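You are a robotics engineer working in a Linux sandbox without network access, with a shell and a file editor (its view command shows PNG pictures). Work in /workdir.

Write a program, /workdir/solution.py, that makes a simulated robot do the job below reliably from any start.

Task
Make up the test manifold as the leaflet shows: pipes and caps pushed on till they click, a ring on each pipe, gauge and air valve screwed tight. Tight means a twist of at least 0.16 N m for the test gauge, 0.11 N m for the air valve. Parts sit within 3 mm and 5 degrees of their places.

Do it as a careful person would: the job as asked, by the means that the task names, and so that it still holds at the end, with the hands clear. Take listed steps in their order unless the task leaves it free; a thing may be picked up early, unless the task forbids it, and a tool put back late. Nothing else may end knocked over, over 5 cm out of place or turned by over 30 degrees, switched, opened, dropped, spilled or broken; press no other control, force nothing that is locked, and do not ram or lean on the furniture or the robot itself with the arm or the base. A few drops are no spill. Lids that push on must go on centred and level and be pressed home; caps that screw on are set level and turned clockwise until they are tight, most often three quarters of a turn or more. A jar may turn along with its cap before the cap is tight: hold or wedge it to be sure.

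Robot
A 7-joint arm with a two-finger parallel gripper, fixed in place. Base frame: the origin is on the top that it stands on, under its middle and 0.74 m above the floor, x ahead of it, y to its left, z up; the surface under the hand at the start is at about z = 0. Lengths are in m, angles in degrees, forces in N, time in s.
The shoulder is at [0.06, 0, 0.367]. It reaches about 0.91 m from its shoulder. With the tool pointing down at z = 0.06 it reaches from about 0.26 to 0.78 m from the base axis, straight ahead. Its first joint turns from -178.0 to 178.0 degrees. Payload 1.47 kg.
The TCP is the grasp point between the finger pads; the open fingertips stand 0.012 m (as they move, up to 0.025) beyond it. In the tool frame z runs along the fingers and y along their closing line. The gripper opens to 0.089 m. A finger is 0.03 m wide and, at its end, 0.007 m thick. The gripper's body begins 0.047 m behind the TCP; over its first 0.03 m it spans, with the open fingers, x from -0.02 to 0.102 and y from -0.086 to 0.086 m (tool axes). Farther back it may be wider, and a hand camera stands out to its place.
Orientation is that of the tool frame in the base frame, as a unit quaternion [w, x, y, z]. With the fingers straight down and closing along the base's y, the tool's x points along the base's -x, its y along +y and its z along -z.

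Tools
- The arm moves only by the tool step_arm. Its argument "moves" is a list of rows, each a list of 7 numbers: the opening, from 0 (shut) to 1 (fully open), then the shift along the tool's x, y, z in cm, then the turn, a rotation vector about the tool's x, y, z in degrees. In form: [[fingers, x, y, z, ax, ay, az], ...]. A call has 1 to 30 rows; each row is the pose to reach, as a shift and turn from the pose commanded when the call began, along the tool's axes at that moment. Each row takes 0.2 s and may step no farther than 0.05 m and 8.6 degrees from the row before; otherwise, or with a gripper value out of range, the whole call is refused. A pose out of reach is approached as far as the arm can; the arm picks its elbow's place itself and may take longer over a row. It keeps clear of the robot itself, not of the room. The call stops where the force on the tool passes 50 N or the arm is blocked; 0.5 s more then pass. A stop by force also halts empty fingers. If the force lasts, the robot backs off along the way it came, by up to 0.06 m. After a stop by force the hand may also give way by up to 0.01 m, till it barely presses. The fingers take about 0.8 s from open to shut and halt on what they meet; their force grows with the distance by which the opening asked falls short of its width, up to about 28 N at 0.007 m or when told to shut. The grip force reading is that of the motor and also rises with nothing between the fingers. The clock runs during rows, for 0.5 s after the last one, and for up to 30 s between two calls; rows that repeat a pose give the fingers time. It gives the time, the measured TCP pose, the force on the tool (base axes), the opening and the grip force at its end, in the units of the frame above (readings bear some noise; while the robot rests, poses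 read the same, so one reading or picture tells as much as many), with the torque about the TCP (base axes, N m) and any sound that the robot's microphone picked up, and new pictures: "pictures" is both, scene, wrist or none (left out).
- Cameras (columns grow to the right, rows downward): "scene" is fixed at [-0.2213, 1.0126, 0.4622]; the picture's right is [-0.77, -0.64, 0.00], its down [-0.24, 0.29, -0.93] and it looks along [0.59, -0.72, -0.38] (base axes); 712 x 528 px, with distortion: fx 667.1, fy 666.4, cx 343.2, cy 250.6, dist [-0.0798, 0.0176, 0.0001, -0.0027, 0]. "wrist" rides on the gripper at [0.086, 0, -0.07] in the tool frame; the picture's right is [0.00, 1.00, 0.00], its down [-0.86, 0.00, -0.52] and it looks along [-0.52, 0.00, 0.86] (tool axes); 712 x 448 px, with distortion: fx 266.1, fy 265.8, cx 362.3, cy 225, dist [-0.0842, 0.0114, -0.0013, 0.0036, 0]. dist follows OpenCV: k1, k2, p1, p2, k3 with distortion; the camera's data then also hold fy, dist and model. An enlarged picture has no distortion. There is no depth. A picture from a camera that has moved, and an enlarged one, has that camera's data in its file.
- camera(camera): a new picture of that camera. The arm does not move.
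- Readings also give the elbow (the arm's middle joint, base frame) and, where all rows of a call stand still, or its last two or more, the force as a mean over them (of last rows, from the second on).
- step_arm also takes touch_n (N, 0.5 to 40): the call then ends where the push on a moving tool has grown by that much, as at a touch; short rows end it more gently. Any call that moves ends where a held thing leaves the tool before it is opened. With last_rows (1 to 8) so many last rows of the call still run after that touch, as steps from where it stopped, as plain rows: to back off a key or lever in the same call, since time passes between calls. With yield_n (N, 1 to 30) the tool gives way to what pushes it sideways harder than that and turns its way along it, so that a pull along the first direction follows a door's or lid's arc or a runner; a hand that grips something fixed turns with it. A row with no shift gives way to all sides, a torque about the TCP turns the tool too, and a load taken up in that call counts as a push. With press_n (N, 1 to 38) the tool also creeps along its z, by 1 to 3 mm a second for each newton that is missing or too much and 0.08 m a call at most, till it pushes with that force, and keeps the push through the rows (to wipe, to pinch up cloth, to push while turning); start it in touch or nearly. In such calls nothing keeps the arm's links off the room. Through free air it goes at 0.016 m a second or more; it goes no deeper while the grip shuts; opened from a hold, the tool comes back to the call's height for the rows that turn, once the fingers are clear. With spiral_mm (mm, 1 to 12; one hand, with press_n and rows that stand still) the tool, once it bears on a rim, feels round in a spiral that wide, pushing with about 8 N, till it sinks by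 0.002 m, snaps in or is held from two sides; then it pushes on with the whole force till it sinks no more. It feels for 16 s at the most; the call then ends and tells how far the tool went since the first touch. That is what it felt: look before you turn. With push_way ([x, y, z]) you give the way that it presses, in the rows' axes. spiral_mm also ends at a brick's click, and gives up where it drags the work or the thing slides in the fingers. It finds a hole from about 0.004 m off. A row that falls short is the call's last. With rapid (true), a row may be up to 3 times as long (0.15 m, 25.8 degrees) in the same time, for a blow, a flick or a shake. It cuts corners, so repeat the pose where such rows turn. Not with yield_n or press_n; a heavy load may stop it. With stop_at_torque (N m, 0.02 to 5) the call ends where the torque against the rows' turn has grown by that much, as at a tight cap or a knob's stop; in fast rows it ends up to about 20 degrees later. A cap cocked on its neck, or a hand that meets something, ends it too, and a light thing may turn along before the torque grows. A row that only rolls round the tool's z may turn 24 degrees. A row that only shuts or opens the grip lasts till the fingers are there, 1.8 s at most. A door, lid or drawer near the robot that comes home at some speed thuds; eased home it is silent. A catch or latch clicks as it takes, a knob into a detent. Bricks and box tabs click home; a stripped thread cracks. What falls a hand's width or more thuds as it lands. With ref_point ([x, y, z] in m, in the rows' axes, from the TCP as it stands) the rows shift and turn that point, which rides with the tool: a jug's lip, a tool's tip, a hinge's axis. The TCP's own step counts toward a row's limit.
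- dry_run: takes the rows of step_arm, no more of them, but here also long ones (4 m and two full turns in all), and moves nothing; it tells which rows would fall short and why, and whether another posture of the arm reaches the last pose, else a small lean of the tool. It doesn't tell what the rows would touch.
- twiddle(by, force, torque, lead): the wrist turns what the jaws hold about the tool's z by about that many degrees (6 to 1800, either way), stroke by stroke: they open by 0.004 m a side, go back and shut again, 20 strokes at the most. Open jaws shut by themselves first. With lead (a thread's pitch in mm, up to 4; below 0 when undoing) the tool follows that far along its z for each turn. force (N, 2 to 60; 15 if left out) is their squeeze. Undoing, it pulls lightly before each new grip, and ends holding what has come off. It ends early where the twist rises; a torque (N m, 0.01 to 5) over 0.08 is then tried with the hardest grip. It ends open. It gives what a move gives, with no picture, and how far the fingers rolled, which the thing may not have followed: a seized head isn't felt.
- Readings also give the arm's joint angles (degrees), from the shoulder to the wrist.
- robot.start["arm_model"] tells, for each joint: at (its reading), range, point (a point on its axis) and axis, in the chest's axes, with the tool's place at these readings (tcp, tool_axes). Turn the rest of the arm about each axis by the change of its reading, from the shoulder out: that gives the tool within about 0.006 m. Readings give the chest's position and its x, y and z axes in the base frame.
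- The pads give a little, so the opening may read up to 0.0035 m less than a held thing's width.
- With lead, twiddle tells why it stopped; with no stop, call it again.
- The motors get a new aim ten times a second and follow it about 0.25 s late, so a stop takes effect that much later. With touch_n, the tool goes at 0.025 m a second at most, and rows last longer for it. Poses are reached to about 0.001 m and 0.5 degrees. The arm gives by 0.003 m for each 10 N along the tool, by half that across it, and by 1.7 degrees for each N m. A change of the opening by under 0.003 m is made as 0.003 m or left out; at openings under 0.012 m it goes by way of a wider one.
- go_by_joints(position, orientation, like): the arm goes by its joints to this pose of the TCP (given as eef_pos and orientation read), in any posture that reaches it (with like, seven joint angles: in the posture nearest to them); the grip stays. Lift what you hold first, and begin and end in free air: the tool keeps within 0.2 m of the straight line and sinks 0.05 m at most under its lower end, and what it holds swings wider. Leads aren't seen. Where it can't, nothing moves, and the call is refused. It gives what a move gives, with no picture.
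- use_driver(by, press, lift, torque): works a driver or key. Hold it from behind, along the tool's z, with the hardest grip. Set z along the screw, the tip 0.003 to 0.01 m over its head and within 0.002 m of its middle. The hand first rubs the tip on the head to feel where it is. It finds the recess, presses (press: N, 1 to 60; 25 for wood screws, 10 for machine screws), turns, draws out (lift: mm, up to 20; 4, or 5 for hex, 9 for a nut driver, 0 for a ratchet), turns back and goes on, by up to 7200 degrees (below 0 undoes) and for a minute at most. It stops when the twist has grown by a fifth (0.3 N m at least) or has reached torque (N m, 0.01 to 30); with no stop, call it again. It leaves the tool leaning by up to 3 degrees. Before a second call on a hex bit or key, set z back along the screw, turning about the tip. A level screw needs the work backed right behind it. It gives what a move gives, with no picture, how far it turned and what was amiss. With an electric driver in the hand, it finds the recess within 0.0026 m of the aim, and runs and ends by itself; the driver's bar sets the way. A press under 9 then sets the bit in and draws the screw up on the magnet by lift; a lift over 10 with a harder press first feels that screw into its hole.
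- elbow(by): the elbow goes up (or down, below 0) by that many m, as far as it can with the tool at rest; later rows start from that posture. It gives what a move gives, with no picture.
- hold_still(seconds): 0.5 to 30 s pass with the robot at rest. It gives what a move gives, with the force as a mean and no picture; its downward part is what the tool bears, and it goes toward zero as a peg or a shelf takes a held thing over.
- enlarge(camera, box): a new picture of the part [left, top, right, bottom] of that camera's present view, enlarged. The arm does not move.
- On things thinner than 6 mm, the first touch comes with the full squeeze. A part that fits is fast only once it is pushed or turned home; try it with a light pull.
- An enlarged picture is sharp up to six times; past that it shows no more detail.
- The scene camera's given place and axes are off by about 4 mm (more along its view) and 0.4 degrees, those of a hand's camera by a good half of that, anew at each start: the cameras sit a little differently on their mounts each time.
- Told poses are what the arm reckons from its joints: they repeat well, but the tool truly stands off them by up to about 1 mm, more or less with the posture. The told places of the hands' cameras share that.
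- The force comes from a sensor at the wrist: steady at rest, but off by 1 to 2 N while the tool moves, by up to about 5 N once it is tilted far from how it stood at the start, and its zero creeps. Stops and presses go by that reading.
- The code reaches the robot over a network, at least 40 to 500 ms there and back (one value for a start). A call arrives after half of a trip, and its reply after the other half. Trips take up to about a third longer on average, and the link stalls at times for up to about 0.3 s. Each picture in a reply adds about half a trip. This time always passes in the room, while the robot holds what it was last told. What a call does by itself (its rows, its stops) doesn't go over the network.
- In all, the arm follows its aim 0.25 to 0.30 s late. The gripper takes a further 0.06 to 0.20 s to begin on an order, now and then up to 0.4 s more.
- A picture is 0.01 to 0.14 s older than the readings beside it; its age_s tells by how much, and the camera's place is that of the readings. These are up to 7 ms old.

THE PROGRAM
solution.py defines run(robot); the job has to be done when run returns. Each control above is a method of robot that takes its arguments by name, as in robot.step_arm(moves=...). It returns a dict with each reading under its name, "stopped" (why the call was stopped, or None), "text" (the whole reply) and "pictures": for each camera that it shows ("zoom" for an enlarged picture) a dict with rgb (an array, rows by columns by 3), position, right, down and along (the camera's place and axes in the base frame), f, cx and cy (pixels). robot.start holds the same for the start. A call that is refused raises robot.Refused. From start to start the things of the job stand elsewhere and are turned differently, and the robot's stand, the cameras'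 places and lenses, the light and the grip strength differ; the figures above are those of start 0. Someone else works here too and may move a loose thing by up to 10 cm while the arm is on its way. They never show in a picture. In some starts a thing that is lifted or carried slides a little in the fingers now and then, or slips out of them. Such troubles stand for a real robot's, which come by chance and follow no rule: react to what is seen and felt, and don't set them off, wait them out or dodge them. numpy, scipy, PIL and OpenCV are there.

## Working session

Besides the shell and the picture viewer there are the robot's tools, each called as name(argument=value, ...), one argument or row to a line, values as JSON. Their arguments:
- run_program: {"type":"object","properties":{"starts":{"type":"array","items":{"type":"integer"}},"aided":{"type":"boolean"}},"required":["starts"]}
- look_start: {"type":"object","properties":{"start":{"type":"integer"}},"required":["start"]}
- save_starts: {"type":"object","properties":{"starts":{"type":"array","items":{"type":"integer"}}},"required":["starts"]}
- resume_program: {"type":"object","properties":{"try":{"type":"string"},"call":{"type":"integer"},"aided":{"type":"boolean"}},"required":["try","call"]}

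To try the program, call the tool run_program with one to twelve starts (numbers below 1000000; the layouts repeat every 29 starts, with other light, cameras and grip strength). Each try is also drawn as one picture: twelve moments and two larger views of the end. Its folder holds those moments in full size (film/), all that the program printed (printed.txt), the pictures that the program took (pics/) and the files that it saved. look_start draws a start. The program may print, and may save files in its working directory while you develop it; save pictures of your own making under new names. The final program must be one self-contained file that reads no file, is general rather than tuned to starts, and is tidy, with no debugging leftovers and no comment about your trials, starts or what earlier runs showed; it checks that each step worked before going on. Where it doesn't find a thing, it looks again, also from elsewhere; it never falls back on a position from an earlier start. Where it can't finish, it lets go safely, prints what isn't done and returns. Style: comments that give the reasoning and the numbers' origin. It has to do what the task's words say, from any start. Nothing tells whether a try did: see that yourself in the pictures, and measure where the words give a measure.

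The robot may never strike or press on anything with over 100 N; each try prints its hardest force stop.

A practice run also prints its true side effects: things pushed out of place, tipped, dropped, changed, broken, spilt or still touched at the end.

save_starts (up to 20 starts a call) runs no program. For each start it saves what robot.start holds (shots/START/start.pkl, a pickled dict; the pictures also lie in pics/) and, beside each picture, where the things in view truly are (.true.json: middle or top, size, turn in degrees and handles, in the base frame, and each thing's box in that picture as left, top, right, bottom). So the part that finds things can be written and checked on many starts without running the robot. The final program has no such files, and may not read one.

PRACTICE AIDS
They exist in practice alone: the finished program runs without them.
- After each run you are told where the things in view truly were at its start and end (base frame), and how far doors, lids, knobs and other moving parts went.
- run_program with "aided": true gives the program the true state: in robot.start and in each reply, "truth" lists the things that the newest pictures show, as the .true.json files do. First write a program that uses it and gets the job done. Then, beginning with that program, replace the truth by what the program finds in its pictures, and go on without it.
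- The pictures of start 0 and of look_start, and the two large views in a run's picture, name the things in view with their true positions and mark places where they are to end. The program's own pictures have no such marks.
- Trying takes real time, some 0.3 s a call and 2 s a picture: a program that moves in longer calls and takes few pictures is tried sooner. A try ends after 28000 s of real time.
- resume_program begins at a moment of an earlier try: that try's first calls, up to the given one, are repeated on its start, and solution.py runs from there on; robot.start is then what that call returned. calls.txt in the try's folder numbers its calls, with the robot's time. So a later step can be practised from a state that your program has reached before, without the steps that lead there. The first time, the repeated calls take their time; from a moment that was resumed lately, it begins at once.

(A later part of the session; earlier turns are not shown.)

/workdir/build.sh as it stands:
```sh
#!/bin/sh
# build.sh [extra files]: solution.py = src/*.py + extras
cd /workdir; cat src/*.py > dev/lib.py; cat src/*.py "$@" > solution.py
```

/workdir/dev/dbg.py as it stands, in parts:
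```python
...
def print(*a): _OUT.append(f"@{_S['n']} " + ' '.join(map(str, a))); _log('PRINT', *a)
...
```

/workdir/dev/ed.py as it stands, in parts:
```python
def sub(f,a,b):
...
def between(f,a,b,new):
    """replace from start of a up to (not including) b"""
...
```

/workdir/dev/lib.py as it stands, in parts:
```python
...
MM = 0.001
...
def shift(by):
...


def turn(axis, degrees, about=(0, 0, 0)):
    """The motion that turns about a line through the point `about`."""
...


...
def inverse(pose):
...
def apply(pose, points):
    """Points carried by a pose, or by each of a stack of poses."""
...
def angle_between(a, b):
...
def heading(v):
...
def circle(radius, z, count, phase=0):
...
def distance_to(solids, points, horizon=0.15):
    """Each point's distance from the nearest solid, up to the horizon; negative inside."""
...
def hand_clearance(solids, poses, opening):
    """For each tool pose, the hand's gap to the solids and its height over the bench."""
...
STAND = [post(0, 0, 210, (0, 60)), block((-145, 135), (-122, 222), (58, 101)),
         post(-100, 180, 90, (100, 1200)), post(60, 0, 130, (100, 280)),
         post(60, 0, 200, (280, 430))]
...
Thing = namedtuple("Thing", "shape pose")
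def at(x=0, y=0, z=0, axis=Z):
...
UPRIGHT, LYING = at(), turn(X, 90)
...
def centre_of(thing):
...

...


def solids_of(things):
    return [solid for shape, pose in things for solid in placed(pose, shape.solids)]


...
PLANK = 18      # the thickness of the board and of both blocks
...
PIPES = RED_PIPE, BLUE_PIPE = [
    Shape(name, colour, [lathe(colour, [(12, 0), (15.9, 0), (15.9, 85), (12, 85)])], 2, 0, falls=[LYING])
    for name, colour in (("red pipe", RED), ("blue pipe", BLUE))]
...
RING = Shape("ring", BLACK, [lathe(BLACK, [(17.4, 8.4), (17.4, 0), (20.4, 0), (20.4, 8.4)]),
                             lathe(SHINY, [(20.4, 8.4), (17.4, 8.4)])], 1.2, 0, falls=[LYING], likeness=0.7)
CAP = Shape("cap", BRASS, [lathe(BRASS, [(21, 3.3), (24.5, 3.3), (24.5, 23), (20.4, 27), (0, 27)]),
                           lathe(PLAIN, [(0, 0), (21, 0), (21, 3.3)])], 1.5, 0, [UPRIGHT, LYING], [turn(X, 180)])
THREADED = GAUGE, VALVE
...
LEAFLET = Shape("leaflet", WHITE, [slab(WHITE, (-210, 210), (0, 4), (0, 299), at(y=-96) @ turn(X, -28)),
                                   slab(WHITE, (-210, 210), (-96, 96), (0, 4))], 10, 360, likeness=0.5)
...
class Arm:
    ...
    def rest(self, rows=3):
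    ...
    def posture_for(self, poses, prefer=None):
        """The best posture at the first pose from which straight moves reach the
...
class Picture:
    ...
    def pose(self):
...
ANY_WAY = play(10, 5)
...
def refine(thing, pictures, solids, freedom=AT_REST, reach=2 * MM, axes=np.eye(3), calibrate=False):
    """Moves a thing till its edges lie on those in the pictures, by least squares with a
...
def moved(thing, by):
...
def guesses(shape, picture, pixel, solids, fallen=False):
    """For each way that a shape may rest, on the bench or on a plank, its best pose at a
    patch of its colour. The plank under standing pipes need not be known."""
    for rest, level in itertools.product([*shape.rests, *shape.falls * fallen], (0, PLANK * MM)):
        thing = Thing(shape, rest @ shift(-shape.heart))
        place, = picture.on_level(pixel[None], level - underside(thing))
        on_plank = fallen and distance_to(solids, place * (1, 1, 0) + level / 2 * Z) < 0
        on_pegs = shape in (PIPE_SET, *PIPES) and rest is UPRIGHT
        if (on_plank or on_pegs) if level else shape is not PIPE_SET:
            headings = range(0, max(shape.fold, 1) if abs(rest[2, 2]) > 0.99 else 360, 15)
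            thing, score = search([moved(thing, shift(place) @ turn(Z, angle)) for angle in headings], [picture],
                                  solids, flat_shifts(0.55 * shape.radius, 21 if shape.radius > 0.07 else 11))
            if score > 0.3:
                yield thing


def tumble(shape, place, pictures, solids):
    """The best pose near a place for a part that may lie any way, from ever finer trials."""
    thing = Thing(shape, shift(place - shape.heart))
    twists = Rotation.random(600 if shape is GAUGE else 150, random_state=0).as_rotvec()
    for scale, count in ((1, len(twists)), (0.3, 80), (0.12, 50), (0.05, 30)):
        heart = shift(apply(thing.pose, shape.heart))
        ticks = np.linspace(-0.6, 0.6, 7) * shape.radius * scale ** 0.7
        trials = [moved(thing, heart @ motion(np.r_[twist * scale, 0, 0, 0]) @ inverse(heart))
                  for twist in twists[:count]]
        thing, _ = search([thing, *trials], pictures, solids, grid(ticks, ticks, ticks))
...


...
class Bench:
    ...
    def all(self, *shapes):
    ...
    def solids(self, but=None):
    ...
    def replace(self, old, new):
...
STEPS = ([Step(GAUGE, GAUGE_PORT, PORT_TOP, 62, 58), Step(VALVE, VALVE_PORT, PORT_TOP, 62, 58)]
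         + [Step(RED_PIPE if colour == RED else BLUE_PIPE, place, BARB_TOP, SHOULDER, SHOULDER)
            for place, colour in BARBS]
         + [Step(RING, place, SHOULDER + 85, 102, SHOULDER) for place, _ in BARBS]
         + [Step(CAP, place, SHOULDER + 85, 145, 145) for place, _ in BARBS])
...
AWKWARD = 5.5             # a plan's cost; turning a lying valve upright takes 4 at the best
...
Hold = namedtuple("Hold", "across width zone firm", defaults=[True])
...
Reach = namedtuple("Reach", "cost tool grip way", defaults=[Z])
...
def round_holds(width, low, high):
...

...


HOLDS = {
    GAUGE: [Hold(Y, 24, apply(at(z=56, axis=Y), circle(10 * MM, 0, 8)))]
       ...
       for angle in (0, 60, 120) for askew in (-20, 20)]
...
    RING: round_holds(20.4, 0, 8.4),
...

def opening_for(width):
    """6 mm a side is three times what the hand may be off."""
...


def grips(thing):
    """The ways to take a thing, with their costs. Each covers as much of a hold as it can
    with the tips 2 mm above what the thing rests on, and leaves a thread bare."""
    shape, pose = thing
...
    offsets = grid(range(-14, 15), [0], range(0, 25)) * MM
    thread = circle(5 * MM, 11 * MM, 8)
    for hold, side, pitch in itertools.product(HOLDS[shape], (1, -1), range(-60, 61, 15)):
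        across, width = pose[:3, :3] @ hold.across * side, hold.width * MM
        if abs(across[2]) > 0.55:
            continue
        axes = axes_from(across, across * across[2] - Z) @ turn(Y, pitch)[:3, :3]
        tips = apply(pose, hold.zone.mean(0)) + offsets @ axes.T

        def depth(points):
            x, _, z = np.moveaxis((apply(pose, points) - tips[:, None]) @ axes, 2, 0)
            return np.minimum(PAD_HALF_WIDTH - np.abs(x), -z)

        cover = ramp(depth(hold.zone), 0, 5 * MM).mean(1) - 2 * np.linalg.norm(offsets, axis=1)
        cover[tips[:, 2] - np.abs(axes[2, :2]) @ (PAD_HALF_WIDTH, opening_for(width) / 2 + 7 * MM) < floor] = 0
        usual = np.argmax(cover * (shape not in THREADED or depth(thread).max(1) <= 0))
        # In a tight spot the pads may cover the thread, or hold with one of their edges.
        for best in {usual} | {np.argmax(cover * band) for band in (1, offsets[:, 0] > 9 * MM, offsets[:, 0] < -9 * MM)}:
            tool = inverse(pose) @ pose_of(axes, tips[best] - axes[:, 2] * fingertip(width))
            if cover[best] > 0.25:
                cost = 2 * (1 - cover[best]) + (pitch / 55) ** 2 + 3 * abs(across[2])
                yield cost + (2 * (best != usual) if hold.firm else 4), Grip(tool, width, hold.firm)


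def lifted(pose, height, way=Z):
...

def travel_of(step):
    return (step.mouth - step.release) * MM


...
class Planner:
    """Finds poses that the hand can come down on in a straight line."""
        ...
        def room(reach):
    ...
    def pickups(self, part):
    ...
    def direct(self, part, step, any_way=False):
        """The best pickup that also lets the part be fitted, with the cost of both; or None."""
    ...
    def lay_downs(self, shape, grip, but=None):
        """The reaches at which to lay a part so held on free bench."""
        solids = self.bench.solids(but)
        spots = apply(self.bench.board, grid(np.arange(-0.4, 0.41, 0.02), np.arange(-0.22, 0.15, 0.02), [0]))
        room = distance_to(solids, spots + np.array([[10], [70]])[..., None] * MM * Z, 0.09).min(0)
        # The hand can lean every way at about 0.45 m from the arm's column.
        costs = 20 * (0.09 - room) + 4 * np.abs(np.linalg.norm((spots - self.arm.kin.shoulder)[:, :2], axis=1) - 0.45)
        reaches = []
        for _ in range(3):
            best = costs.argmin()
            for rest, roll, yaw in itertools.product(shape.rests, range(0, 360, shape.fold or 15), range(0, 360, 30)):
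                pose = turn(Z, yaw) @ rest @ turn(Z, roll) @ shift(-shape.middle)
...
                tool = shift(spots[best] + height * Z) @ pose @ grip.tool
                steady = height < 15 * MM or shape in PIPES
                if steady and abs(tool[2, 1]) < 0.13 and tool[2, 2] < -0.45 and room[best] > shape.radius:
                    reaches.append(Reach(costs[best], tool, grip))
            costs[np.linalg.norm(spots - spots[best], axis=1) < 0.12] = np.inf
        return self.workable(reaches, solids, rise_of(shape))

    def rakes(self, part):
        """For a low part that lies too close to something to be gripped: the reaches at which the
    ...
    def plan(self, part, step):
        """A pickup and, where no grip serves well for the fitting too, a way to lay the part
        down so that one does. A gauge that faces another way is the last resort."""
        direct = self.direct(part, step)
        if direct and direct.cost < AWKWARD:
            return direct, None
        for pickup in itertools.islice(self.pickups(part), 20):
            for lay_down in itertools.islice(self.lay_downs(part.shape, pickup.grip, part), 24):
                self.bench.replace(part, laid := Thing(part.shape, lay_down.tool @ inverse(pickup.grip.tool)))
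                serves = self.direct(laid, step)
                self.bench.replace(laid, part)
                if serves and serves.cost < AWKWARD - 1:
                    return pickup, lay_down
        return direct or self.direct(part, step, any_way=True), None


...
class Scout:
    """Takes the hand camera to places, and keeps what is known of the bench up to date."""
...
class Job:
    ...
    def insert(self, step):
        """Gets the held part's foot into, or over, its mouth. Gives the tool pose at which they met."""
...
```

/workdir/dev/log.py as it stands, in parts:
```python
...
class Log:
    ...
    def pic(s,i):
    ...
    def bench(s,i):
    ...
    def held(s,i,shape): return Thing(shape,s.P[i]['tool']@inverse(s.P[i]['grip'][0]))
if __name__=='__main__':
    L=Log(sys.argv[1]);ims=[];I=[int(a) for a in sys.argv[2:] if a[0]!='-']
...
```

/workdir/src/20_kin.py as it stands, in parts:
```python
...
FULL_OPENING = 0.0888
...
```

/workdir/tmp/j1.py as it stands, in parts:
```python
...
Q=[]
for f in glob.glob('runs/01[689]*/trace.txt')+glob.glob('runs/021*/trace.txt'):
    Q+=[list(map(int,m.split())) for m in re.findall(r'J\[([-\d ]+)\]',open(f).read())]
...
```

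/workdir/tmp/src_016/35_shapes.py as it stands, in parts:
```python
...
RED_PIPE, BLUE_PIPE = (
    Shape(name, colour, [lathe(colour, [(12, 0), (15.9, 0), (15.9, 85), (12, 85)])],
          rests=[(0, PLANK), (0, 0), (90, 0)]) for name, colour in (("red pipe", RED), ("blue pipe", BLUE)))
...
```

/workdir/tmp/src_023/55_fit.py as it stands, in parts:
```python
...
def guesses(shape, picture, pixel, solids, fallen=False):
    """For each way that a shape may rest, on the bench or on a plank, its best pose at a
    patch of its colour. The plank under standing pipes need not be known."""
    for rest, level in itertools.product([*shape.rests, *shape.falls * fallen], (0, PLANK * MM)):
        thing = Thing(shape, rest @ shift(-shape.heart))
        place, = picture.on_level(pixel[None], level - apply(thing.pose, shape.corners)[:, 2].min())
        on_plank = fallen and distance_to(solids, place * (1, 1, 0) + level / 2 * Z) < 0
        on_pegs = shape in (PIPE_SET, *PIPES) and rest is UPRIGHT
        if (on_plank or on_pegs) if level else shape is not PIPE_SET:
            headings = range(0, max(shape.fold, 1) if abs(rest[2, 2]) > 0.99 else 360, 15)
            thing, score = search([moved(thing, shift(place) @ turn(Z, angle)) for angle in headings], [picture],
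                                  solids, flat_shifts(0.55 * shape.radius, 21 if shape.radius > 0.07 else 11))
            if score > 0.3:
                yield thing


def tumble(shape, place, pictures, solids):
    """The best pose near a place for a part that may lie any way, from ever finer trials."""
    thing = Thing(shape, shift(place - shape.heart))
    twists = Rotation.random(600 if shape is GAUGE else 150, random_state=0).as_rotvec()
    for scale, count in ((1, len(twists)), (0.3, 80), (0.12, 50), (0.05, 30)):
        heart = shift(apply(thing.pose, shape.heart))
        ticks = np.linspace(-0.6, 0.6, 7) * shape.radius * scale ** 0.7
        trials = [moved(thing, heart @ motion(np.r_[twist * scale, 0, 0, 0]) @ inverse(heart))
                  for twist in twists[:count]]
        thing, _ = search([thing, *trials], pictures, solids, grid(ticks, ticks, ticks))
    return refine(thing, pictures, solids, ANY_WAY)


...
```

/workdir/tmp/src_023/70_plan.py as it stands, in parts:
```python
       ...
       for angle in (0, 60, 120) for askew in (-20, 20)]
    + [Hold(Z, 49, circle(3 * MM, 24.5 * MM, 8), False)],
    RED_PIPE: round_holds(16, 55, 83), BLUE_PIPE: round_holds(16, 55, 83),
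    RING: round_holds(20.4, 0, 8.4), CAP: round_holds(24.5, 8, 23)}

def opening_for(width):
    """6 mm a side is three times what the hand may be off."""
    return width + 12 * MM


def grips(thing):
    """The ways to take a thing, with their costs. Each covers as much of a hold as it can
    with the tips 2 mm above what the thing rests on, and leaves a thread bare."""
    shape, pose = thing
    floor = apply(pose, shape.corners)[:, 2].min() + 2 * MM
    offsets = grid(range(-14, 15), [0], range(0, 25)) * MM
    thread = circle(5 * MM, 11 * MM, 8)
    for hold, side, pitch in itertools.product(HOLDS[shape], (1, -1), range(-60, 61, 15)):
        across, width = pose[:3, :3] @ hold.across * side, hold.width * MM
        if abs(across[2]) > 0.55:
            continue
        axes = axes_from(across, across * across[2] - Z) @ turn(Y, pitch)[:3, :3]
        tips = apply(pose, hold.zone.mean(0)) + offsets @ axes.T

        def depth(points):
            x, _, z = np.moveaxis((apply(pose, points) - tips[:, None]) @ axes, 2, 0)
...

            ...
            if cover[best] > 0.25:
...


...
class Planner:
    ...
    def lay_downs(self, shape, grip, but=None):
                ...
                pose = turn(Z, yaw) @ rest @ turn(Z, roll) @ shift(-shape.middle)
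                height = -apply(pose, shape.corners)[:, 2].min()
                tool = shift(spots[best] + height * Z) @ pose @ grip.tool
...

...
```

```bash
cd /workdir && cat src/40_arm.py && grep -n "FULL_OPENING\|def fingertip\|def hand_balls" -A1 src/20_kin.py src/10_geom.py | head -40
```

```text
# ---------------------------------------------------------------- moving

class Arm:
    """Straight moves and collision-checked joint moves.

    Rows count from the commanded pose, which the arm meets only to 0.5 mm or so.
    That pose is kept here as `aim`, so that such errors do not add up.
    """

    def __init__(self, robot, obstacles):
        self.robot = robot
        self.obstacles = obstacles          # a function that gives the present solids
        self.kin = Kinematics(robot.start)
        self.load = None                    # balls round a held part, in the tool frame
        self.clicked = False
        self.note(robot.start)
        self.aim = self.pose
        self.opening = min(self.width, FULL_OPENING)

    def note(self, reply):
        w, x, y, z = reply["orientation"]
        self.pose = pose_of(Rotation.from_quat([x, y, z, w]).as_matrix(), reply["eef_pos"])
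        self.posture = np.radians(reply["joint angles"])
        self.width = reply["grip_width"]
        self.force = np.array(reply.get("mean force", reply["contact_force"]), float)
        self.torque = np.array(reply["wrist_torque"], float)
        self.stopped = reply["stopped"] or ("out of reach" if "out of reach" in reply["text"] else "")
        self.clicked |= any(sound in str(reply.get("heard")) for sound in ("snap", "click"))

    def check_load(self):
        """Jaws that have got to the opening asked, give or take 2 mm, are empty."""
        if self.load is not None and (self.width < self.opening + 2 * MM or "left the tool" in self.stopped):
            self.load = None
            raise Setback("the part slipped out of the fingers")

    def follow(self, poses, **options):
        """Run through the poses, a row each. Tells whether it got to the end."""
        for first in range(0, len(poses), 30):
            batch = poses[first:first + 30]
            steps = inverse(self.aim) @ np.array(batch)
            turns = Rotation.from_matrix(steps[:, :3, :3]).as_rotvec(degrees=True)
            rows = np.c_[np.full(len(batch), self.opening / FULL_OPENING), steps[:, :3, 3] * 100, turns]
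            try:
                self.note(self.robot.step_arm(moves=rows.tolist(), **options))
            except self.robot.Refused as refusal:
                raise Setback(f"a move was refused: {refusal}") from None
            # A stop moves the commanded pose; that shows at the latest when the arm is free again.
            astray = np.linalg.norm((self.pose - batch[-1])[:3, 3]) > 1.5 * MM and np.linalg.norm(self.force) < 3
            self.aim = self.pose if self.stopped or "press_n" in options or astray else batch[-1]
            self.check_load()
            if self.stopped:
                return False
        return True

    def line(self, goal, speed=0.1, settle=1, **options):
        """Go straight to the goal at `speed` m/s (a row takes 0.2 s), then rest for some rows."""
        way = goal[:3, 3] - self.aim[:3, 3]
        twist = Rotation.from_matrix(goal[:3, :3] @ self.aim[:3, :3].T).as_rotvec()
        count = int(max(np.linalg.norm(way) / (0.2 * speed), np.linalg.norm(twist) / np.radians(6))) + 1
        poses = [pose_of(Rotation.from_rotvec(twist * part).as_matrix() @ self.aim[:3, :3],
                         self.aim[:3, 3] + way * part) for part in np.arange(1, count + 1) / count]
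        return self.follow(poses + [goal] * settle, **options)

    def nudge(self, by, **options):
        return self.line(shift(by) @ self.aim, **options)

    def rest(self, rows=3):
        self.follow([self.aim] * rows)

    def jaws(self, opening):
        self.load, self.opening = None, min(opening, FULL_OPENING)
        self.rest(2)

    def squeeze(self, width):
        """Grips with full force, and tells whether a thing of about this width is held (the pads
        give by up to 3.5 mm). Jaws told to shut would flick a slipping part away."""
        self.jaws(width - 8 * MM)
        return abs(self.width - width) < 4.5 * MM

    # -- planning

    def clearance(self, postures, solids=None):
        """For each posture, the least gap of the links, the hand and its load to anything."""
        solids = self.obstacles() if solids is None else solids
        poses = self.kin.tool_poses(postures)
        gaps = [self.link_clearance(postures, solids),
                *hand_clearance(solids, poses, max(self.opening, self.width))]
        if self.load is not None:
            centres = apply(poses, self.load[:, :3])
            gaps.append((np.minimum(distance_to(solids, centres), centres[..., 2]) - self.load[:, 3]).min(1))
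        return np.min(gaps, axis=0)

    def link_clearance(self, postures, solids):
        """The links' gap to the solids, the bench and the robot itself. The upper arm
        (the first four balls) starts inside the column and is too high to meet anything."""
        centres, radius = self.kin.link_centres(postures), self.kin.ball_radius
        room = (np.minimum(distance_to(solids, centres), centres[..., 2]) - radius)[:, 4:].min(1)
        camera = apply(self.kin.tool_poses(postures), [CAMERA])
        own = (np.linalg.norm(centres - camera, axis=2) - radius)[:, :-3].min(1) - 0.025
        # With the upper arm twisted, the 0.4 m forearm cannot fold up all the way.
        fold = 0.4 * (np.radians((50, 167)) - np.abs(postures[:, 2:4])).max(1)
        return np.min([room, own, fold], axis=0)

    def posture_for(self, poses, prefer=None):
        """The best posture at the first pose from which straight moves reach the
        others, with its cost; None if there is none."""
        seeds = np.vstack([self.posture, self.kin.seeds(poses[0])])
        solids = self.obstacles()
        first, cost = None, np.zeros(len(seeds))
        for pose in poses:
            postures, good = self.kin.solve(np.broadcast_to(pose, (len(seeds), 4, 4)), seeds)
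            good &= self.link_clearance(postures, solids) > 5 * MM
            first = postures if first is None else first
            spare = np.minimum(postures - self.kin.low, self.kin.high - postures).min(1)
            cost += 4 * np.maximum(0, 0.35 - spare) / len(poses)
            first, seeds, cost = first[good], postures[good], cost[good]
            if not len(seeds):
                return None
        # Best with the elbow up, the wrist not rolled over, and little way to go.
        cost += 0.3 * np.abs(first[:, 2]) + 0.25 * np.abs(first[:, 4]) + 1.5 * (np.abs(first[:, 4]) > 2)
        cost += 0.25 * np.abs(first - self.posture).max(1)
        # The robot refuses some joint moves that end within 20 mm of its stand and column.
        gap = np.minimum(self.link_clearance(first, STAND), hand_clearance(STAND, poses[0][None], self.opening)[0])
        cost += 2.5 * ramp(gap, 25 * MM, 10 * MM)
        if prefer is not None:
            cost += prefer(first)
        return first[np.argmin(cost)], float(cost.min())

    def raised(self, posture, height):
        """The posture after a lift by this much, or as near to that as the arm gets."""
        pose = self.kin.tool_poses(posture[None])[0]
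        outward = (pose[:3, 3] - self.kin.shoulder) * (1, 1, 0)
        # The arm rises best 0.35 to 0.6 m from its column, so a high lift heads there.
        aside = unit(outward) * np.clip(np.linalg.norm(outward), 0.35, 0.6) - outward
        way = height * Z + aside * ramp(height, 0.04, 0.2)
        for part in (0.25, 0.5, 0.75, 1):
            found, reached = self.kin.solve((shift(way * part) @ pose)[None], posture[None])
            if not reached[0]:
                break
            posture = found[0]
        return posture

    def stopovers(self, ends):
        """Postures worth passing through: above the two ends, then scattered between those."""
        above = [[self.raised(end, height) for end in ends] for height in (0.06, 0.12, 0.2, 0.3)]
        yield from itertools.chain(*above)
        scatter = np.random.default_rng(0)
        for spread in np.linspace(0.1, 0.8, 400):
            a, b = above[scatter.integers(len(above))]
            yield np.clip(a + scatter.random(7) * (b - a) + scatter.normal(0, spread, 7),
                          self.kin.low + 0.1, self.kin.high - 0.1)

    def route(self, goal):
        """Postures that lead to the goal by clear, straight runs of the joints. A tree of
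        such runs grows from each end, until one stopover belongs to both."""
        solids, ends = self.obstacles(), np.array([self.posture, goal])
        end_gaps, end_places = self.clearance(ends, solids), self.kin.tool_poses(ends)[:, :3, 3]

        def clear(a, b):
            """20 mm on the way, half of that near the ends, or less where an end is tighter."""
            postures = np.linspace(a, b, int(np.abs(b - a).max() / np.radians(2)) + 2)
            away = np.linalg.norm(self.kin.tool_poses(postures)[:, None, :3, 3] - end_places, axis=2)
            wanted = (np.minimum(end_gaps - 3 * MM, 10 * MM) + 0.15 * np.maximum(0, away - 0.06)).min(1)
            return (self.clearance(postures, solids) >= np.minimum(wanted, 20 * MM)).all()

        if clear(*ends):
            return [goal]
        trees = [[[end]] for end in ends]
        for stop in filter(lambda posture: clear(posture, posture), self.stopovers(ends)):
            joined = []
            for tree in trees:
                nearest = sorted(tree[1:], key=lambda path: np.linalg.norm(path[-1] - stop))[:3]
                path = next((path for path in tree[:1] + sorted(nearest, key=len) if clear(path[-1], stop)), None)
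                if path:
                    tree.append(path + [stop])
                    joined.append(path)
            if len(joined) == 2:
                return joined[0][1:] + [stop] + joined[1][::-1]
        raise Setback("there is no clear way for the arm")

    def run_joints(self, goal, splits=3):
        """One straight run of the joints. The robot takes a way of its own where the tool
        would sag or stray, so such a run, like a refused one, is made in halves."""
        start = self.posture
        if np.abs(goal - start).max() < 0.005:
            return
        poses = self.kin.tool_poses(np.linspace(start, goal, 12))
        places = poses[:, :3, 3]
        sag = min(places[0, 2], places[-1, 2]) - places[:, 2].min()
        stray = np.linalg.norm(places - np.linspace(places[0], places[-1], 12), axis=1).max()
        if (sag < 0.03 and stray < 0.12) or not splits:
            x, y, z, w = Rotation.from_matrix(poses[-1, :3, :3]).as_quat().tolist()
            try:
                self.note(self.robot.go_by_joints(position=places[-1].tolist(), orientation=[w, x, y, z],
                                                  like=np.degrees(goal).tolist()))
            except self.robot.Refused as refusal:
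                if not splits:
                    raise Setback(f"a joint move was refused: {refusal}") from None
            else:
                self.aim = self.pose if self.stopped else poses[-1]
                self.check_load()
                if self.stopped:
                    raise Setback(f"a joint move ended early: {self.stopped}")
                return
        self.run_joints((start + goal) / 2, splits - 1)
        self.run_joints(goal, splits - 1)

    def travel(self, pose, posture=None):
        """Go to a pose in free air, round whatever is in the way."""
        if posture is None:
            found = self.posture_for([pose])
            if found is None:
                raise Setback("a pose is out of reach")
            posture = found[0]
        for stop in self.route(posture):
            self.run_joints(stop)
        self.line(pose)


src/20_kin.py:3:FULL_OPENING = 0.0888
src/20_kin.py-4-PAD_HALF_WIDTH = 15 * MM
--
src/20_kin.py:8:def fingertip(opening):
src/20_kin.py-9-    """How far the tips stand beyond the TCP: 12 mm when open (data sheet), then
--
src/20_kin.py:22:def hand_balls(opening_mm):
src/20_kin.py-23-    """The hand as balls (x, y, z, radius) in the tool frame. The pads are exact; the
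```

```bash
cd /workdir && cat dev/ed.py && PYTHONPATH=dev python - <<'EOF'
from ed import *
sub('55','''    return refine(thing, pictures, solids, ANY_WAY)
''','''    thing = refine(thing, pictures, solids, ANY_WAY)
    # Its height is unsure by a few mm, so a part that near the bench or a plank lies on it.
    low = underside(thing)
    gap = low if low < PLANK * MM / 2 else low - PLANK * MM
    return refine(moved(thing, shift(-gap * Z)), pictures, solids) if min(low, abs(gap)) < 4 * MM else thing
''')
sub('35','''def solids_of(things):''','''def underside(thing):
    return apply(thing.pose, thing.shape.corners)[:, 2].min()


def solids_of(things):''')
sub('55','level - apply(thing.pose, shape.corners)[:, 2].min())','level - underside(thing))')
sub('70','floor = apply(pose, shape.corners)[:, 2].min() + 2 * MM','floor = underside(thing) + 2 * MM')
sub('70','height = -apply(pose, shape.corners)[:, 2].min()','height = -underside(Thing(shape, pose))')
sub('70','''HOLDS = {''','''def end_hold(length):
    return Hold(Z, length, circle(3 * MM, length / 2 * MM, 8), False)


HOLDS = {''')
sub('70','''    + [Hold(Z, 49, circle(3 * MM, 24.5 * MM, 8), False)],
    RED_PIPE: round_holds(16, 55, 83), BLUE_PIPE: round_holds(16, 55, 83),
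    RING: round_holds(20.4, 0, 8.4), CAP: round_holds(24.5, 8, 23)}''','''    + [end_hold(49)],
    **dict.fromkeys(PIPES, round_holds(16, 55, 83) + [end_hold(85)]),
    RING: round_holds(20.4, 0, 8.4),
    CAP: round_holds(24.5, 8, 23) + [end_hold(27)]}''')
sub('70','return width + 12 * MM','return min(width + 12 * MM, FULL_OPENING)')
EOF
./build.sh dev/dbg.py; export OMP_NUM_THREADS=1 OPENBLAS_NUM_THREADS=1; sed -i 's/for f in (.3,.5,1)/for f in (0,.3,.5,1)/' tmp/r1.py; timeout 500 python tmp/r1.py; timeout 300 python tmp/r2.py | tail -8; sed -n 1,50p src/20_kin.py
```

```text
def sub(f,a,b):
    f=__import__('glob').glob(f'/workdir/src/{f}*')[0] if '/' not in f else f
    s=open(f).read(); assert s.count(a)==1,(f,a,s.count(a)); open(f,'w').write(s.replace(a,b))
def between(f,a,b,new):
    """replace from start of a up to (not including) b"""
    f=__import__('glob').glob(f'/workdir/src/{f}*')[0] if '/' not in f else f
    s=open(f).read(); assert s.count(a)==1,(f,a,s.count(a)); i=s.index(a); j=s.index(b,i+1) if b else len(s); open(f,'w').write(s[:i]+new+s[j:])
1.6 1.0005896542578692 [[-0.22  0.93  0.3   0.49]
 [ 0.94  0.28 -0.17  0.31]
 [-0.24  0.24 -0.94  0.04]] [-0.025  0.025  0.   ]
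0 None None 1.1
0.3 None None 1.8
0.5 None None 2.1
1 3.29 None 1.6
3.0 1.4159157851479627 [[-0.71 -0.71 -0.    0.23]
 [-0.66  0.66 -0.34  0.2 ]
 [ 0.24 -0.24 -0.94  0.03]] [-0.025 -0.025  0.   ]
0 None None 5.2
0.3 None None 4.8
0.5 None None 4.7
1 None None 4.5
0.09 [369.5 148.8  28.2] 90
0.07 [370.1  87.7  28.2] 90
0.11 [322.3 274.   28.2] 90
0.46 [238.5 207.6   8.8] 178
0.06 [274.  244.2  12.9] 117
0.12 [297.5  85.7  22.7] 98
0.02 [369.6 108.2  18.6] 89
true 0.49342016360875807 [np.float64(0.44), np.float64(0.54), np.float64(0.25), np.float64(0.81)]
# ---------------------------------------------------------------- the robot's shape

FULL_OPENING = 0.0888
PAD_HALF_WIDTH = 15 * MM
LENS, CAMERA = (0.086, 0, -0.07), (0.09, 0, -0.085)     # in the tool frame: eye point, housing's middle


def fingertip(opening):
    """How far the tips stand beyond the TCP: 12 mm when open (data sheet), then
    farther as they swing on 55 mm links that are parallel at an 18 mm opening."""
    return np.sqrt(0.055 ** 2 - (opening / 2 - 9 * MM) ** 2) - 30 * MM


def box_skin(xs, ys, zs, spacing):
    """Points all over the faces of a box, given by its limits."""
    ticks = [np.linspace(a, b, int(np.ceil(abs(b - a) / spacing)) + 1) for a, b in (xs, ys, zs)]
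    points = grid(*ticks)
    return points[((points == points.min(0)) | (points == points.max(0))).any(1)]


@lru_cache(maxsize=None)
def hand_balls(opening_mm):
    """The hand as balls (x, y, z, radius) in the tool frame. The pads are exact; the
    farther a piece is from them, the more it is padded."""
    inner, tip = opening_mm / 2, fingertip(opening_mm * MM) / MM
    openings = (0, 21, 53, 89)
    knuckle = (0, np.interp(opening_mm, openings, (51, 62, 74, 86)),
               np.interp(opening_mm, openings, (-41, -43, -52, -69)))
    joint = (0, inner + 32, tip - 62)
    link = np.linspace((0, inner + 15, tip - 43), joint, 4)
    pad = np.vstack([box_skin((-15, 15), (inner, inner + 7), (tip - 44, tip), 7.5),
                     grid((-8, 0, 8), [inner + 14], np.linspace(tip - 44, tip - 11, 5))])
    links = np.vstack([link - 12 * X, link, link + 12 * X, np.linspace(joint, knuckle, 4),
                       np.linspace(knuckle, (0, 50, -90), 5)])
    body = []
    for z, back, front in zip(np.linspace(-50, -150, 8), np.linspace(-19, -35, 8),
                              np.linspace(27, 35, 8)):
        layer = box_skin((back, front), (-48, 48), (z, z), 12)
        rim = (np.abs(layer[:, 1]) > 47) | (layer[:, 0] < back + 1) | (layer[:, 0] > front - 1)
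        body.append(layer[rim] if body else layer)
    fittings = np.vstack([box_skin((-55, -35), (-16, 16), (-120, -83), 20),
                          grid([0], (-11, 0, 11), [0]).repeat(4, 0)
                          + np.tile([(75, 0, -81), (96, 0, -68), (108, 0, -87), (86, 0, -101)], (3, 1)),
                          np.linspace((40, 0, -124), (78, 0, -96), 4)])
    mirror = (1, -1, 1)
    pieces = [(pad, 0), (pad * mirror, 0), (links, 4), (links * mirror, 4),
              (np.vstack(body), 5), (fittings, 6)]
    return np.vstack([np.c_[points, np.full(len(points), r)] for points, r in pieces]) * MM
```

```bash
cd /workdir; cat > tmp/r3.py <<'EOF'
import sys; sys.path.insert(0,'dev')
from log import *
np.set_printoptions(suppress=True,linewidth=200)
L=Log('023_start56');i=44;p=L.pic(i);B=L.bench(i);A=L.arm
S=Scout.__new__(Scout);S.bench=B;S.explored=True;A.obstacles=S.obstacles;A.posture=L.P[i]['posture'];A.pose=L.P[i]['tool']
P=Planner(A,B);part=B.all(RED_PIPE)[0]
print(part.pose.round(3),underside(part))
lf=B.all(LEAFLET)[0];print((inverse(lf.pose)@part.pose).round(3))
for c,g in grips(part):
    if g.firm: continue
    t=part.pose@g.tool
    print(round(c,2),t[:3,2].round(2),np.round(np.array(hand_clearance(B.solids(part),t[None],opening_for(g.width))).ravel()*1000,1), bool(A.posture_for([lifted(t,.11),t])))
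pk=list(P.pickups(part));print(len(pk))
for r in pk[:3]: print(r.cost,len(list(P.lay_downs(part.shape,r.grip,part))))
EOF
export OMP_NUM_THREADS=1 OPENBLAS_NUM_THREADS=1; timeout 300 python tmp/r3.py | head -50
```

```text
[[-0.999  0.     0.048  0.482]
 [ 0.048  0.     0.999  0.277]
 [-0.     1.    -0.     0.008]
 [ 0.     0.     0.     1.   ]] 9.534843480735189e-09
[[ 0.011 -0.     1.    -0.026]
 [ 1.     0.    -0.011  0.104]
 [-0.     1.     0.     0.006]
 [ 0.     0.     0.     1.   ]]
6.17 [ 0.87 -0.04 -0.5 ] [ -8.6 -33.9] False
5.68 [ 0.71 -0.03 -0.71] [-13.7  -3.3] False
5.27 [ 0.5  -0.02 -0.87] [-9.   3.7] True
5.32 [ 0.5  -0.02 -0.87] [-6.9  3.9] True
4.71 [ 0.26 -0.01 -0.97] [1.6 3.6] True
4.93 [ 0.26 -0.01 -0.97] [2.4 4.3] True
4.66 [-0. -0. -1.] [-1.3  4.6] False
4.38 [-0. -0. -1.] [-1.3  4.6] False
4.66 [-0. -0. -1.] [2.4 4.6] True
4.71 [-0.26  0.01 -0.97] [0.3 3.6] False
4.93 [-0.26  0.01 -0.97] [3.2 4.3] False
5.27 [-0.5   0.02 -0.87] [2.9 3.7] False
5.32 [-0.5   0.02 -0.87] [4.6 3.9] False
5.68 [-0.71  0.03 -0.71] [2.9 3.4] False
6.17 [-0.87  0.04 -0.5 ] [3.5 3.2] False
6.17 [-0.87  0.04 -0.5 ] [ -6.7 -33.9] False
5.68 [-0.71  0.03 -0.71] [-6.9 -3.3] False
5.27 [-0.5   0.02 -0.87] [2.9 3.7] False
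5.32 [-0.5   0.02 -0.87] [4.6 3.9] False
4.71 [-0.26  0.01 -0.97] [0.3 3.6] False
4.93 [-0.26  0.01 -0.97] [3.2 4.3] False
4.66 [-0. -0. -1.] [2.4 4.6] True
4.38 [-0. -0. -1.] [-1.3  4.6] False
4.66 [-0. -0. -1.] [-1.3  4.6] False
4.71 [ 0.26 -0.01 -0.97] [1.6 3.6] True
4.93 [ 0.26 -0.01 -0.97] [2.4 4.3] True
5.27 [ 0.5  -0.02 -0.87] [5.4 3.7] True
5.32 [ 0.5  -0.02 -0.87] [3.6 3.9] True
5.68 [ 0.71 -0.03 -0.71] [-0.5  3.4] False
6.17 [ 0.87 -0.04 -0.5 ] [-8.5  3.2] False
2
6.267881975144709 0
6.267881975144709 0
```

```bash
cd /workdir && PYTHONPATH=dev python - <<'EOF'
from ed import *
sub('70','''        reaches = []
        for _ in range(3):''','''        rests, reaches = shape.rests if grip.firm else [LYING], []
        for _ in range(3):''')
sub('70','itertools.product(shape.rests, range(0, 360, shape.fold or 15)','itertools.product(rests, range(0, 360, shape.fold or 15)')
EOF
./build.sh dev/dbg.py
cat > dev/mc.py <<'EOF'
"""Monte-Carlo: can a fallen part be taken? args: start numbers of run 023"""
import sys; sys.path.insert(0,'dev')
from log import *
import time
np.set_printoptions(suppress=True,linewidth=200)
def scene(n):
    L=Log(f'023_start{n}');i=next(i for i,d in enumerate(L.P) if len(d['loose'])>12);B=L.bench(i);A=L.arm
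    S=Scout.__new__(Scout);S.bench=B;S.explored=True;A.obstacles=S.obstacles;A.posture=L.P[i]['posture'];A.pose=L.P[i]['tool']
    return B,A,Planner(A,B)
def case(B,loose,seed):
    g=np.random.default_rng(seed);B.loose=list(loose);B.fitted={}
    k=int(g.integers(len(STEPS)))
    for s in STEPS[:k]:
        B.replace(B.all(s.shape)[0],None);B.fitted[s]=Thing(s.shape,at(*s.place,s.home))
    step=STEPS[k];old=B.all(step.shape)[0];B.replace(old,None);sh=step.shape;sol=B.solids()
    goal=apply(B.board,np.r_[step.place,0]*MM)
    while True:
        rs=[*sh.rests,*sh.falls];rest=LYING if sh in PIPES else rs[g.integers(len(rs))]
        if sh in THREADED and rest is UPRIGHT: continue
        p=centre_of(old)+g.random()*(goal-centre_of(old))+g.normal(0,.04,3);p[2]=0
        t=Thing(sh,shift(p)@turn(Z,g.uniform(0,360))@rest@shift(-sh.middle));lev=PLANK*MM if distance_to(sol,p+9*MM*Z)<0 else 0
        t=moved(t,shift((lev-underside(t))*Z))
        gap=lambda t:distance_to(sol,apply(t.pose,sh.spots[:200])+.5*MM*Z).min()
        if gap(t)<0: continue
        if rest is LYING and not sh.fold and not lev:
            d=np.cross(t.pose[:3,2],Z)*MM
            for _ in range(int(g.exponential(100))):
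                if gap(moved(t,shift(d)))<0: break
                t=moved(t,shift(d))
        B.loose.append(t);return t,step,gap(t)
if __name__=='__main__':
  for n in sys.argv[1:]:
    B,A,P=scene(n);loose=list(B.loose);res=[]
    for k in range(30):
        seed=int(n)*100+k
        try: t,step,gap=case(B,loose,seed)
        except IndexError: continue
        t0=time.time();pk,ld=P.plan(t,step);r='direct' if pk and not ld else 'laid' if pk else 'rake' if next(P.rakes(t),None) else 'NONE'
        print(seed,r,t.shape.name,'tilt%.0f'%angle_between(t.pose[:3,2],Z),'board',(apply(inverse(B.board),centre_of(t))*1000).round(),'base',(centre_of(t)[:2]*1000).round(),'gap%.0f'%(gap*1000),'%.0fs'%(time.time()-t0),flush=True)
EOF
cat two.sh; export OMP_NUM_THREADS=1 OPENBLAS_NUM_THREADS=1
(timeout 560 python dev/mc.py 48 49 50 51 > tmp/mc1.txt 2>&1 & timeout 560 python dev/mc.py 52 53 54 55 > tmp/mc2.txt 2>&1; wait); cat tmp/mc1.txt tmp/mc2.txt | awk '{print $2}' | sort | uniq -c; grep -hv "direct\|laid" tmp/mc1.txt tmp/mc2.txt | head -60
```

```text
#!/bin/bash
# two.sh script args...: runs script on half of the args in each of two processes
export OMP_NUM_THREADS=1 OPENBLAS_NUM_THREADS=1; s=$1; shift; a=("$@"); h=$(( (${#a[@]}+1)/2 ))
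timeout ${T:-560} python $s "${a[@]:0:$h}" > tmp/a.txt 2>&1 & timeout ${T:-560} python $s "${a[@]:$h}" > tmp/b.txt 2>&1; wait; cat tmp/a.txt tmp/b.txt
     15 NONE
     50 direct
     10 laid
     23 rake
4801 NONE blue pipe tilt90 board [ 2. -4. 26.] base [552. -61.] gap1 48s
4802 rake ring tilt0 board [20. 79. 22.] base [622. -15.] gap1 11s
4805 rake blue pipe tilt90 board [-178.  134.    8.] base [522. 165.] gap1 2s
4806 NONE blue pipe tilt90 board [-39.  15.  26.] base [536. -18.] gap1 26s
4809 rake cap tilt180 board [-19. -95.  14.] base [ 472. -110.] gap3 20s
4810 rake ring tilt90 board [-287.  107.   28.] base [426. 223.] gap1 2s
4811 rake cap tilt90 board [110.   1.  30.] base [ 631. -134.] gap1 9s
4817 rake ring tilt90 board [-314.   70.   10.] base [381. 215.] gap4 2s
4819 rake blue pipe tilt90 board [60. -1. 26.] base [595. -99.] gap1 13s
4822 rake cap tilt180 board [167. -58.  32.] base [ 630. -216.] gap1 16s
4828 NONE cap tilt90 board [11.  2. 30.] base [562. -62.] gap1 34s
4902 NONE ring tilt0 board [-117.   18.   22.] base [316. 438.] gap1 56s
4906 NONE red pipe tilt90 board [-15.  -7.  26.] base [292. 335.] gap1 13s
4907 rake cap tilt180 board [172. 145.  14.] base [444. 148.] gap32 20s
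4909 NONE red pipe tilt90 board [-39.  12.  26.] base [311. 359.] gap1 32s
4913 NONE ring tilt90 board [ 30. -63.  28.] base [235. 290.] gap1 73s
4914 rake cap tilt90 board [-89.  -3.  30.] base [296. 410.] gap1 15s
4915 NONE blue pipe tilt90 board [11.  6. 26.] base [305. 310.] gap1 29s
4917 rake ring tilt90 board [-226.  -54.   10.] base [245. 547.] gap1 4s
5200 rake red pipe tilt90 board [-165.  -32.   26.] base [316. 334.] gap1 4s
5201 rake red pipe tilt90 board [-192.  -38.   26.] base [310. 362.] gap1 4s
5205 rake cap tilt180 board [-25. 128.  13.] base [477. 194.] gap36 22s
5206 rake cap tilt180 board [  -0. -140.   13.] base [209. 169.] gap47 23s
5207 NONE cap tilt180 board [ 18. -14.  31.] base [335. 152.] gap0 74s
5212 rake cap tilt180 board [-28. -99.  13.] base [250. 197.] gap7 17s
5215 NONE cap tilt90 board [29.  6. 30.] base [355. 141.] gap1 30s
5216 NONE red pipe tilt90 board [-12.   5.  26.] base [354. 181.] gap1 30s
5217 rake ring tilt90 board [ 16. -91.  10.] base [258. 153.] gap1 8s
5223 rake air valve tilt90 board [-96. -74.  27.] base [275. 266.] gap0 3s
5225 rake red pipe tilt90 board [10. -4. 26.] base [345. 159.] gap1 2s
5229 rake red pipe tilt90 board [-52.  75.  26.] base [424. 222.] gap1 6s
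5300 rake cap tilt180 board [  55. -126.   14.] base [ 429. -255.] gap34 26s
5301 rake red pipe tilt90 board [-36.  96.   8.] base [522. -34.] gap1 5s
5302 NONE cap tilt90 board [ 59. -12.  30.] base [ 513. -177.] gap1 56s
5311 NONE test gauge tilt75 board [-22. -11.  40.] base [ 456. -119.] gap0 2s
5312 NONE ring tilt90 board [38.  9. 28.] base [ 513. -148.] gap1 71s
5314 NONE ring tilt0 board [23. 11. 22.] base [ 504. -136.] gap1 89s
5317 rake cap tilt180 board [186.   3.  14.] base [ 614. -256.] gap4 14s
```

```bash
cd /workdir && for d in runs/*01[5689]_start* runs/*02[13]_start*; do [ -f $d/trace.txt ] && grep -H "left the tool" $d/trace.txt | sed 's/runs\///; s/\/trace.txt//; s/F \[.*STOP/STOP/' | cut -c1-150; done; echo; grep -c "PRINT.*slipped" runs/*/trace.txt | grep -v ":0" | sed 's/runs\///; s/\/trace.txt//' | tr '\n' ' '
```

```text
015_start3: 159  360.4    . 7r [ 0. -7. -0.]  [ 408.7 -171.7   96.1] STOP stopped in row 7: the held thing left the tool  
015_start3: 179  396.7    . 4r [ 0.   5.5 -0. ] {'touch_n': 5} [365.8 254.3  63.2] STOP stopped in row 2: the held thing left the tool  
016_start3: 156  372.3    . 4r [ 0.   5.5 -0. ] {'touch_n': 5} [365.8 255.1  40.8] STOP stopped in row 4: the held thing left the tool  
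016_start3: 206  447.5     . J[35 26  1 71 -1 80  1]  [556.7 362.6 398.5] STOP the held thing left the tool HEARD thud 
016_start3: 206  447.5     ! look a joint move ended early: the held thing left the tool; the commanded pose is now the measured one
016_start7: 309  648.9    . J[ 59  -7  -2 135  -1  52 -65] OTHERPOSTURE  [287.6 345.  267.9] STOP the held thing left the tool HEARD thud 
018_start5: 504 1027.8    . 7r [ 0.19 -6.76 -0.  ]  [264.  -10.1  95.8] STOP stopped in row 6: the held thing left the tool  
019_start13:  50  124.0    . J[  4   9   0 143 115 -51 -37]  [ 358. -197.  252.] STOP the held thing left the tool HEARD thud 
019_start20:1065 1773.6      . 5r [ 0.14 -0.21  0.  ]  [246.  400.7 101.9] STOP stopped in row 5: the held thing left the tool  
019_start20:1066 1774.8    . 10r [ 0.14 -7.06  0.  ]  [246.2 401.2 124.4] STOP stopped in row 3: the held thing left the tool  
021_start13: 362  737.8    . J[ 40 -11   0 148   0  43 -61] OTHERPOSTURE  [335.5 232.6 217.9] STOP the held thing left the tool HEARD thud 
021_start15: 127  300.0    . 7r [ 0.14 -3.5  -0.  ]  [ 519.8 -181.3   98. ] STOP stopped in row 7: the held thing left the tool  
021_start17:  48  113.6    . 7r [ 0.5  -4.95 -0.  ]  [ 564.7 -308.9   87.9] STOP stopped in row 6: the held thing left the tool  
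023_start53: 431  939.9    . 7r [ 0.14 -6.76  0.  ]  [275.7 -93.7 100.2] STOP stopped in row 7: the held thing left the tool  
023_start53: 570 1245.6    . 7r [ 0.19 -7.    0.  ]  [ 544.2 -375.7   90.4] STOP stopped in row 6: the held thing left the tool  
023_start56: 291  636.3    . J[ 39  14   8 116  -2  50 100] OTHERPOSTURE  [409.8 371.4 235.4] STOP the held thing left the tool HEARD thud 

015_start3:2 016_start3:1 016_start7:1 018_start5:1 019_start13:1 019_start20:1 021_start13:1 021_start15:1 021_start17:1 023_start53:2 023_start56:1 
```

```bash
cd /workdir && PYTHONPATH=dev python - <<'EOF'
from ed import *
between('70','''        rests, reaches = shape.rests if grip.firm''','''            costs[np.linalg.norm(spots - spots[best]''','''        tools = [tool for tool in steady_poses(shape, grip.firm) @ grip.tool if abs(tool[2, 1]) < 0.13 and tool[2, 2] < -0.45]
        reaches = []
        for _ in range(3):
            best = costs.argmin()
            reaches += [Reach(costs[best], shift(spots[best]) @ tool, grip) for tool in tools if room[best] > shape.radius]
''')
sub('70','''def travel_of(step):''','''@lru_cache(maxsize=None)
def steady_poses(shape, firm):
    """The poses over the origin in which a part may be left: lying low or, a pipe, on its end."""
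    things = [Thing(shape, turn(Z, yaw) @ rest @ turn(Z, roll) @ shift(-shape.middle))
              for rest in (shape.rests if firm else [LYING])
              for roll in range(0, 360, shape.fold or 15) for yaw in range(0, 360, 30)]
    return np.array([lifted(thing.pose, -underside(thing)) for thing in things
                     if underside(thing) > -15 * MM or shape in PIPES])


def travel_of(step):''')
sub('70','''    RING: round_holds(20.4, 0, 8.4),''','''    RING: round_holds(20.4, 0, 8.4) + [end_hold(8.4)],''')
between('70','''        for pickup in itertools.islice(self.pickups(part), 20):''','''        return direct or self.direct''','''        pairs = ((pickup, lay_down) for pickup in self.pickups(part)
                 for lay_down in itertools.islice(self.lay_downs(part.shape, pickup.grip, part), 24))
        for pickup, lay_down in itertools.islice(pairs, 400):
            self.bench.replace(part, laid := Thing(part.shape, lay_down.tool @ inverse(pickup.grip.tool)))
            serves = self.direct(laid, step)
            self.bench.replace(laid, part)
            if serves and serves.cost < AWKWARD - 1:
                return pickup, lay_down
''')
EOF
./build.sh dev/dbg.py
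python - <<'EOF'
import re
s=open('/workdir/dev/mc.py').read()
i=s.index("if __name__")
s=s[:i]+'''if __name__=='__main__':
  if os.environ.get('MARGIN'): lib.opening_for=lambda w:min(w+float(os.environ['MARGIN'])*MM,FULL_OPENING)
  seeds=[s for a in sys.argv[1:] for s in ([int(a)] if len(a)>2 else range(int(a)*100,int(a)*100+30))]
  for n,group in itertools.groupby(seeds,lambda s:s//100):
    B,A,P=scene(n);loose=list(B.loose)
    for seed in group:
        try: t,step,gap=case(B,loose,seed)
        except IndexError: continue
        t0=time.time();pk,ld=P.plan(t,step);r='direct' if pk and not ld else 'laid' if pk else 'rake' if next(P.rakes(t),None) else 'NONE'
        near=min(B.things(t)+[None],key=lambda o:distance_to(solids_of([o]) if o else STAND,apply(t.pose,t.shape.spots[:200])+.5*MM*Z).min())
        print(seed,r,t.shape.name,'tilt%.0f'%angle_between(t.pose[:3,2],Z),'h%.0f'%heading((inverse(B.board)@t.pose)[:3,2]),'board',(apply(inverse(B.board),centre_of(t))*1000).round(),'r%.0f'%(np.hypot(*centre_of(t)[:2])*1000),'gap%.0f'%(gap*1000),near.shape.name if near else 'stand','pk',int(bool(next(P.pickups(t),None))),'%.0fs'%(time.time()-t0),flush=True)
'''
open('/workdir/dev/mc.py','w').write(s.replace('import time','import time,os'))
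EOF
./two.sh dev/mc.py $(grep -h " rake " tmp/mc1.txt tmp/mc2.txt | awk '{print $1}')
```

```text
4802 rake ring tilt0 h47 board [20. 79. 22.] r623 gap1 manifold pk 0 12s
4805 rake blue pipe tilt90 h-94 board [-178.  134.    8.] r547 gap1 peg block pk 1 1s
4809 rake cap tilt180 h-133 board [-19. -95.  14.] r485 gap3 manifold pk 1 21s
4810 laid ring tilt90 h131 board [-287.  107.   28.] r480 gap1 peg block pk 1 6s
4811 rake cap tilt90 h-143 board [110.   1.  30.] r645 gap1 manifold pk 0 9s
4817 rake ring tilt90 h118 board [-314.   70.   10.] r437 gap4 peg block pk 0 3s
4819 rake blue pipe tilt90 h3 board [60. -1. 26.] r603 gap1 manifold pk 0 13s
4822 rake cap tilt180 h-133 board [167. -58.  32.] r666 gap1 manifold pk 1 17s
4907 rake cap tilt180 h-150 board [172. 145.  14.] r468 gap32 leaflet pk 1 49s
4914 rake cap tilt90 h-7 board [-89.  -3.  30.] r505 gap1 manifold pk 0 15s
4917 laid ring tilt90 h-172 board [-226.  -54.   10.] r599 gap1 peg block pk 1 7s
5200 rake red pipe tilt90 h111 board [-165.  -32.   26.] r460 gap1 manifold pk 0 4s
5201 rake red pipe tilt90 h83 board [-192.  -38.   26.] r477 gap1 peg block pk 1 4s
5205 rake cap tilt180 h-112 board [-25. 128.  13.] r515 gap36 manifold pk 1 38s
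5206 rake cap tilt180 h-112 board [  -0. -140.   13.] r269 gap47 manifold pk 1 29s
5212 rake cap tilt180 h-112 board [-28. -99.  13.] r318 gap7 manifold pk 1 20s
5217 rake ring tilt90 h-144 board [ 16. -91.  10.] r300 gap1 manifold pk 0 11s
5223 rake air valve tilt90 h27 board [-96. -74.  27.] r382 gap0 manifold pk 0 4s
5225 rake red pipe tilt90 h-154 board [10. -4. 26.] r380 gap1 manifold pk 0 3s
5229 rake red pipe tilt90 h165 board [-52.  75.  26.] r478 gap1 manifold pk 0 6s
5300 rake cap tilt180 h-87 board [  55. -126.   14.] r500 gap34 manifold pk 1 59s
5301 rake red pipe tilt90 h12 board [-36.  96.   8.] r524 gap1 manifold pk 0 6s
5317 rake cap tilt180 h-87 board [186.   3.  14.] r665 gap4 manifold pk 1 15s
```

```bash
cd /workdir && cat > tmp/r4.py <<'EOF'
import sys; sys.path.insert(0,'dev')
from mc import *
for seed in map(int,sys.argv[1:]):
    B,A,P=scene(seed//100);t,step,gap=case(B,list(B.loose),seed);print(seed,t.shape.name)
    pk=list(P.pickups(t));n=[len(list(itertools.islice(P.lay_downs(t.shape,r.grip,t),3))) for r in pk];print('pickups',len(pk),'with laydown',np.count_nonzero(n))
    for r in [r for r,k in zip(pk,n) if k][:2]:
        cs=[]
        for ld in itertools.islice(P.lay_downs(t.shape,r.grip,t),8):
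            B.replace(t,laid:=Thing(t.shape,ld.tool@inverse(r.grip.tool)));s=P.direct(laid,step);B.replace(laid,t);cs.append(s and round(s.cost,1))
        print(round(r.cost,1),r.grip.firm,cs)
    if not pk:
        print(sorted([round(float(min(np.ravel(hand_clearance(B.solids(t),(t.pose@g.tool)[None],opening_for(g.width)))))*1000,1) for c,g in grips(t) if not g.firm])[-5:])
EOF
./two.sh tmp/r4.py 5206 4805 5301 5201 5217
```

```text
5206 cap
pickups 181 with laydown 0
4805 blue pipe
pickups 4 with laydown 0
5301 red pipe
pickups 0 with laydown 0
[-6.1, -4.9, -3.7, -3.0, 0.7]
5201 red pipe
pickups 2 with laydown 0
5217 ring
pickups 0 with laydown 0
[-7.9, -6.2, -6.2, -6.2, -6.2]
```

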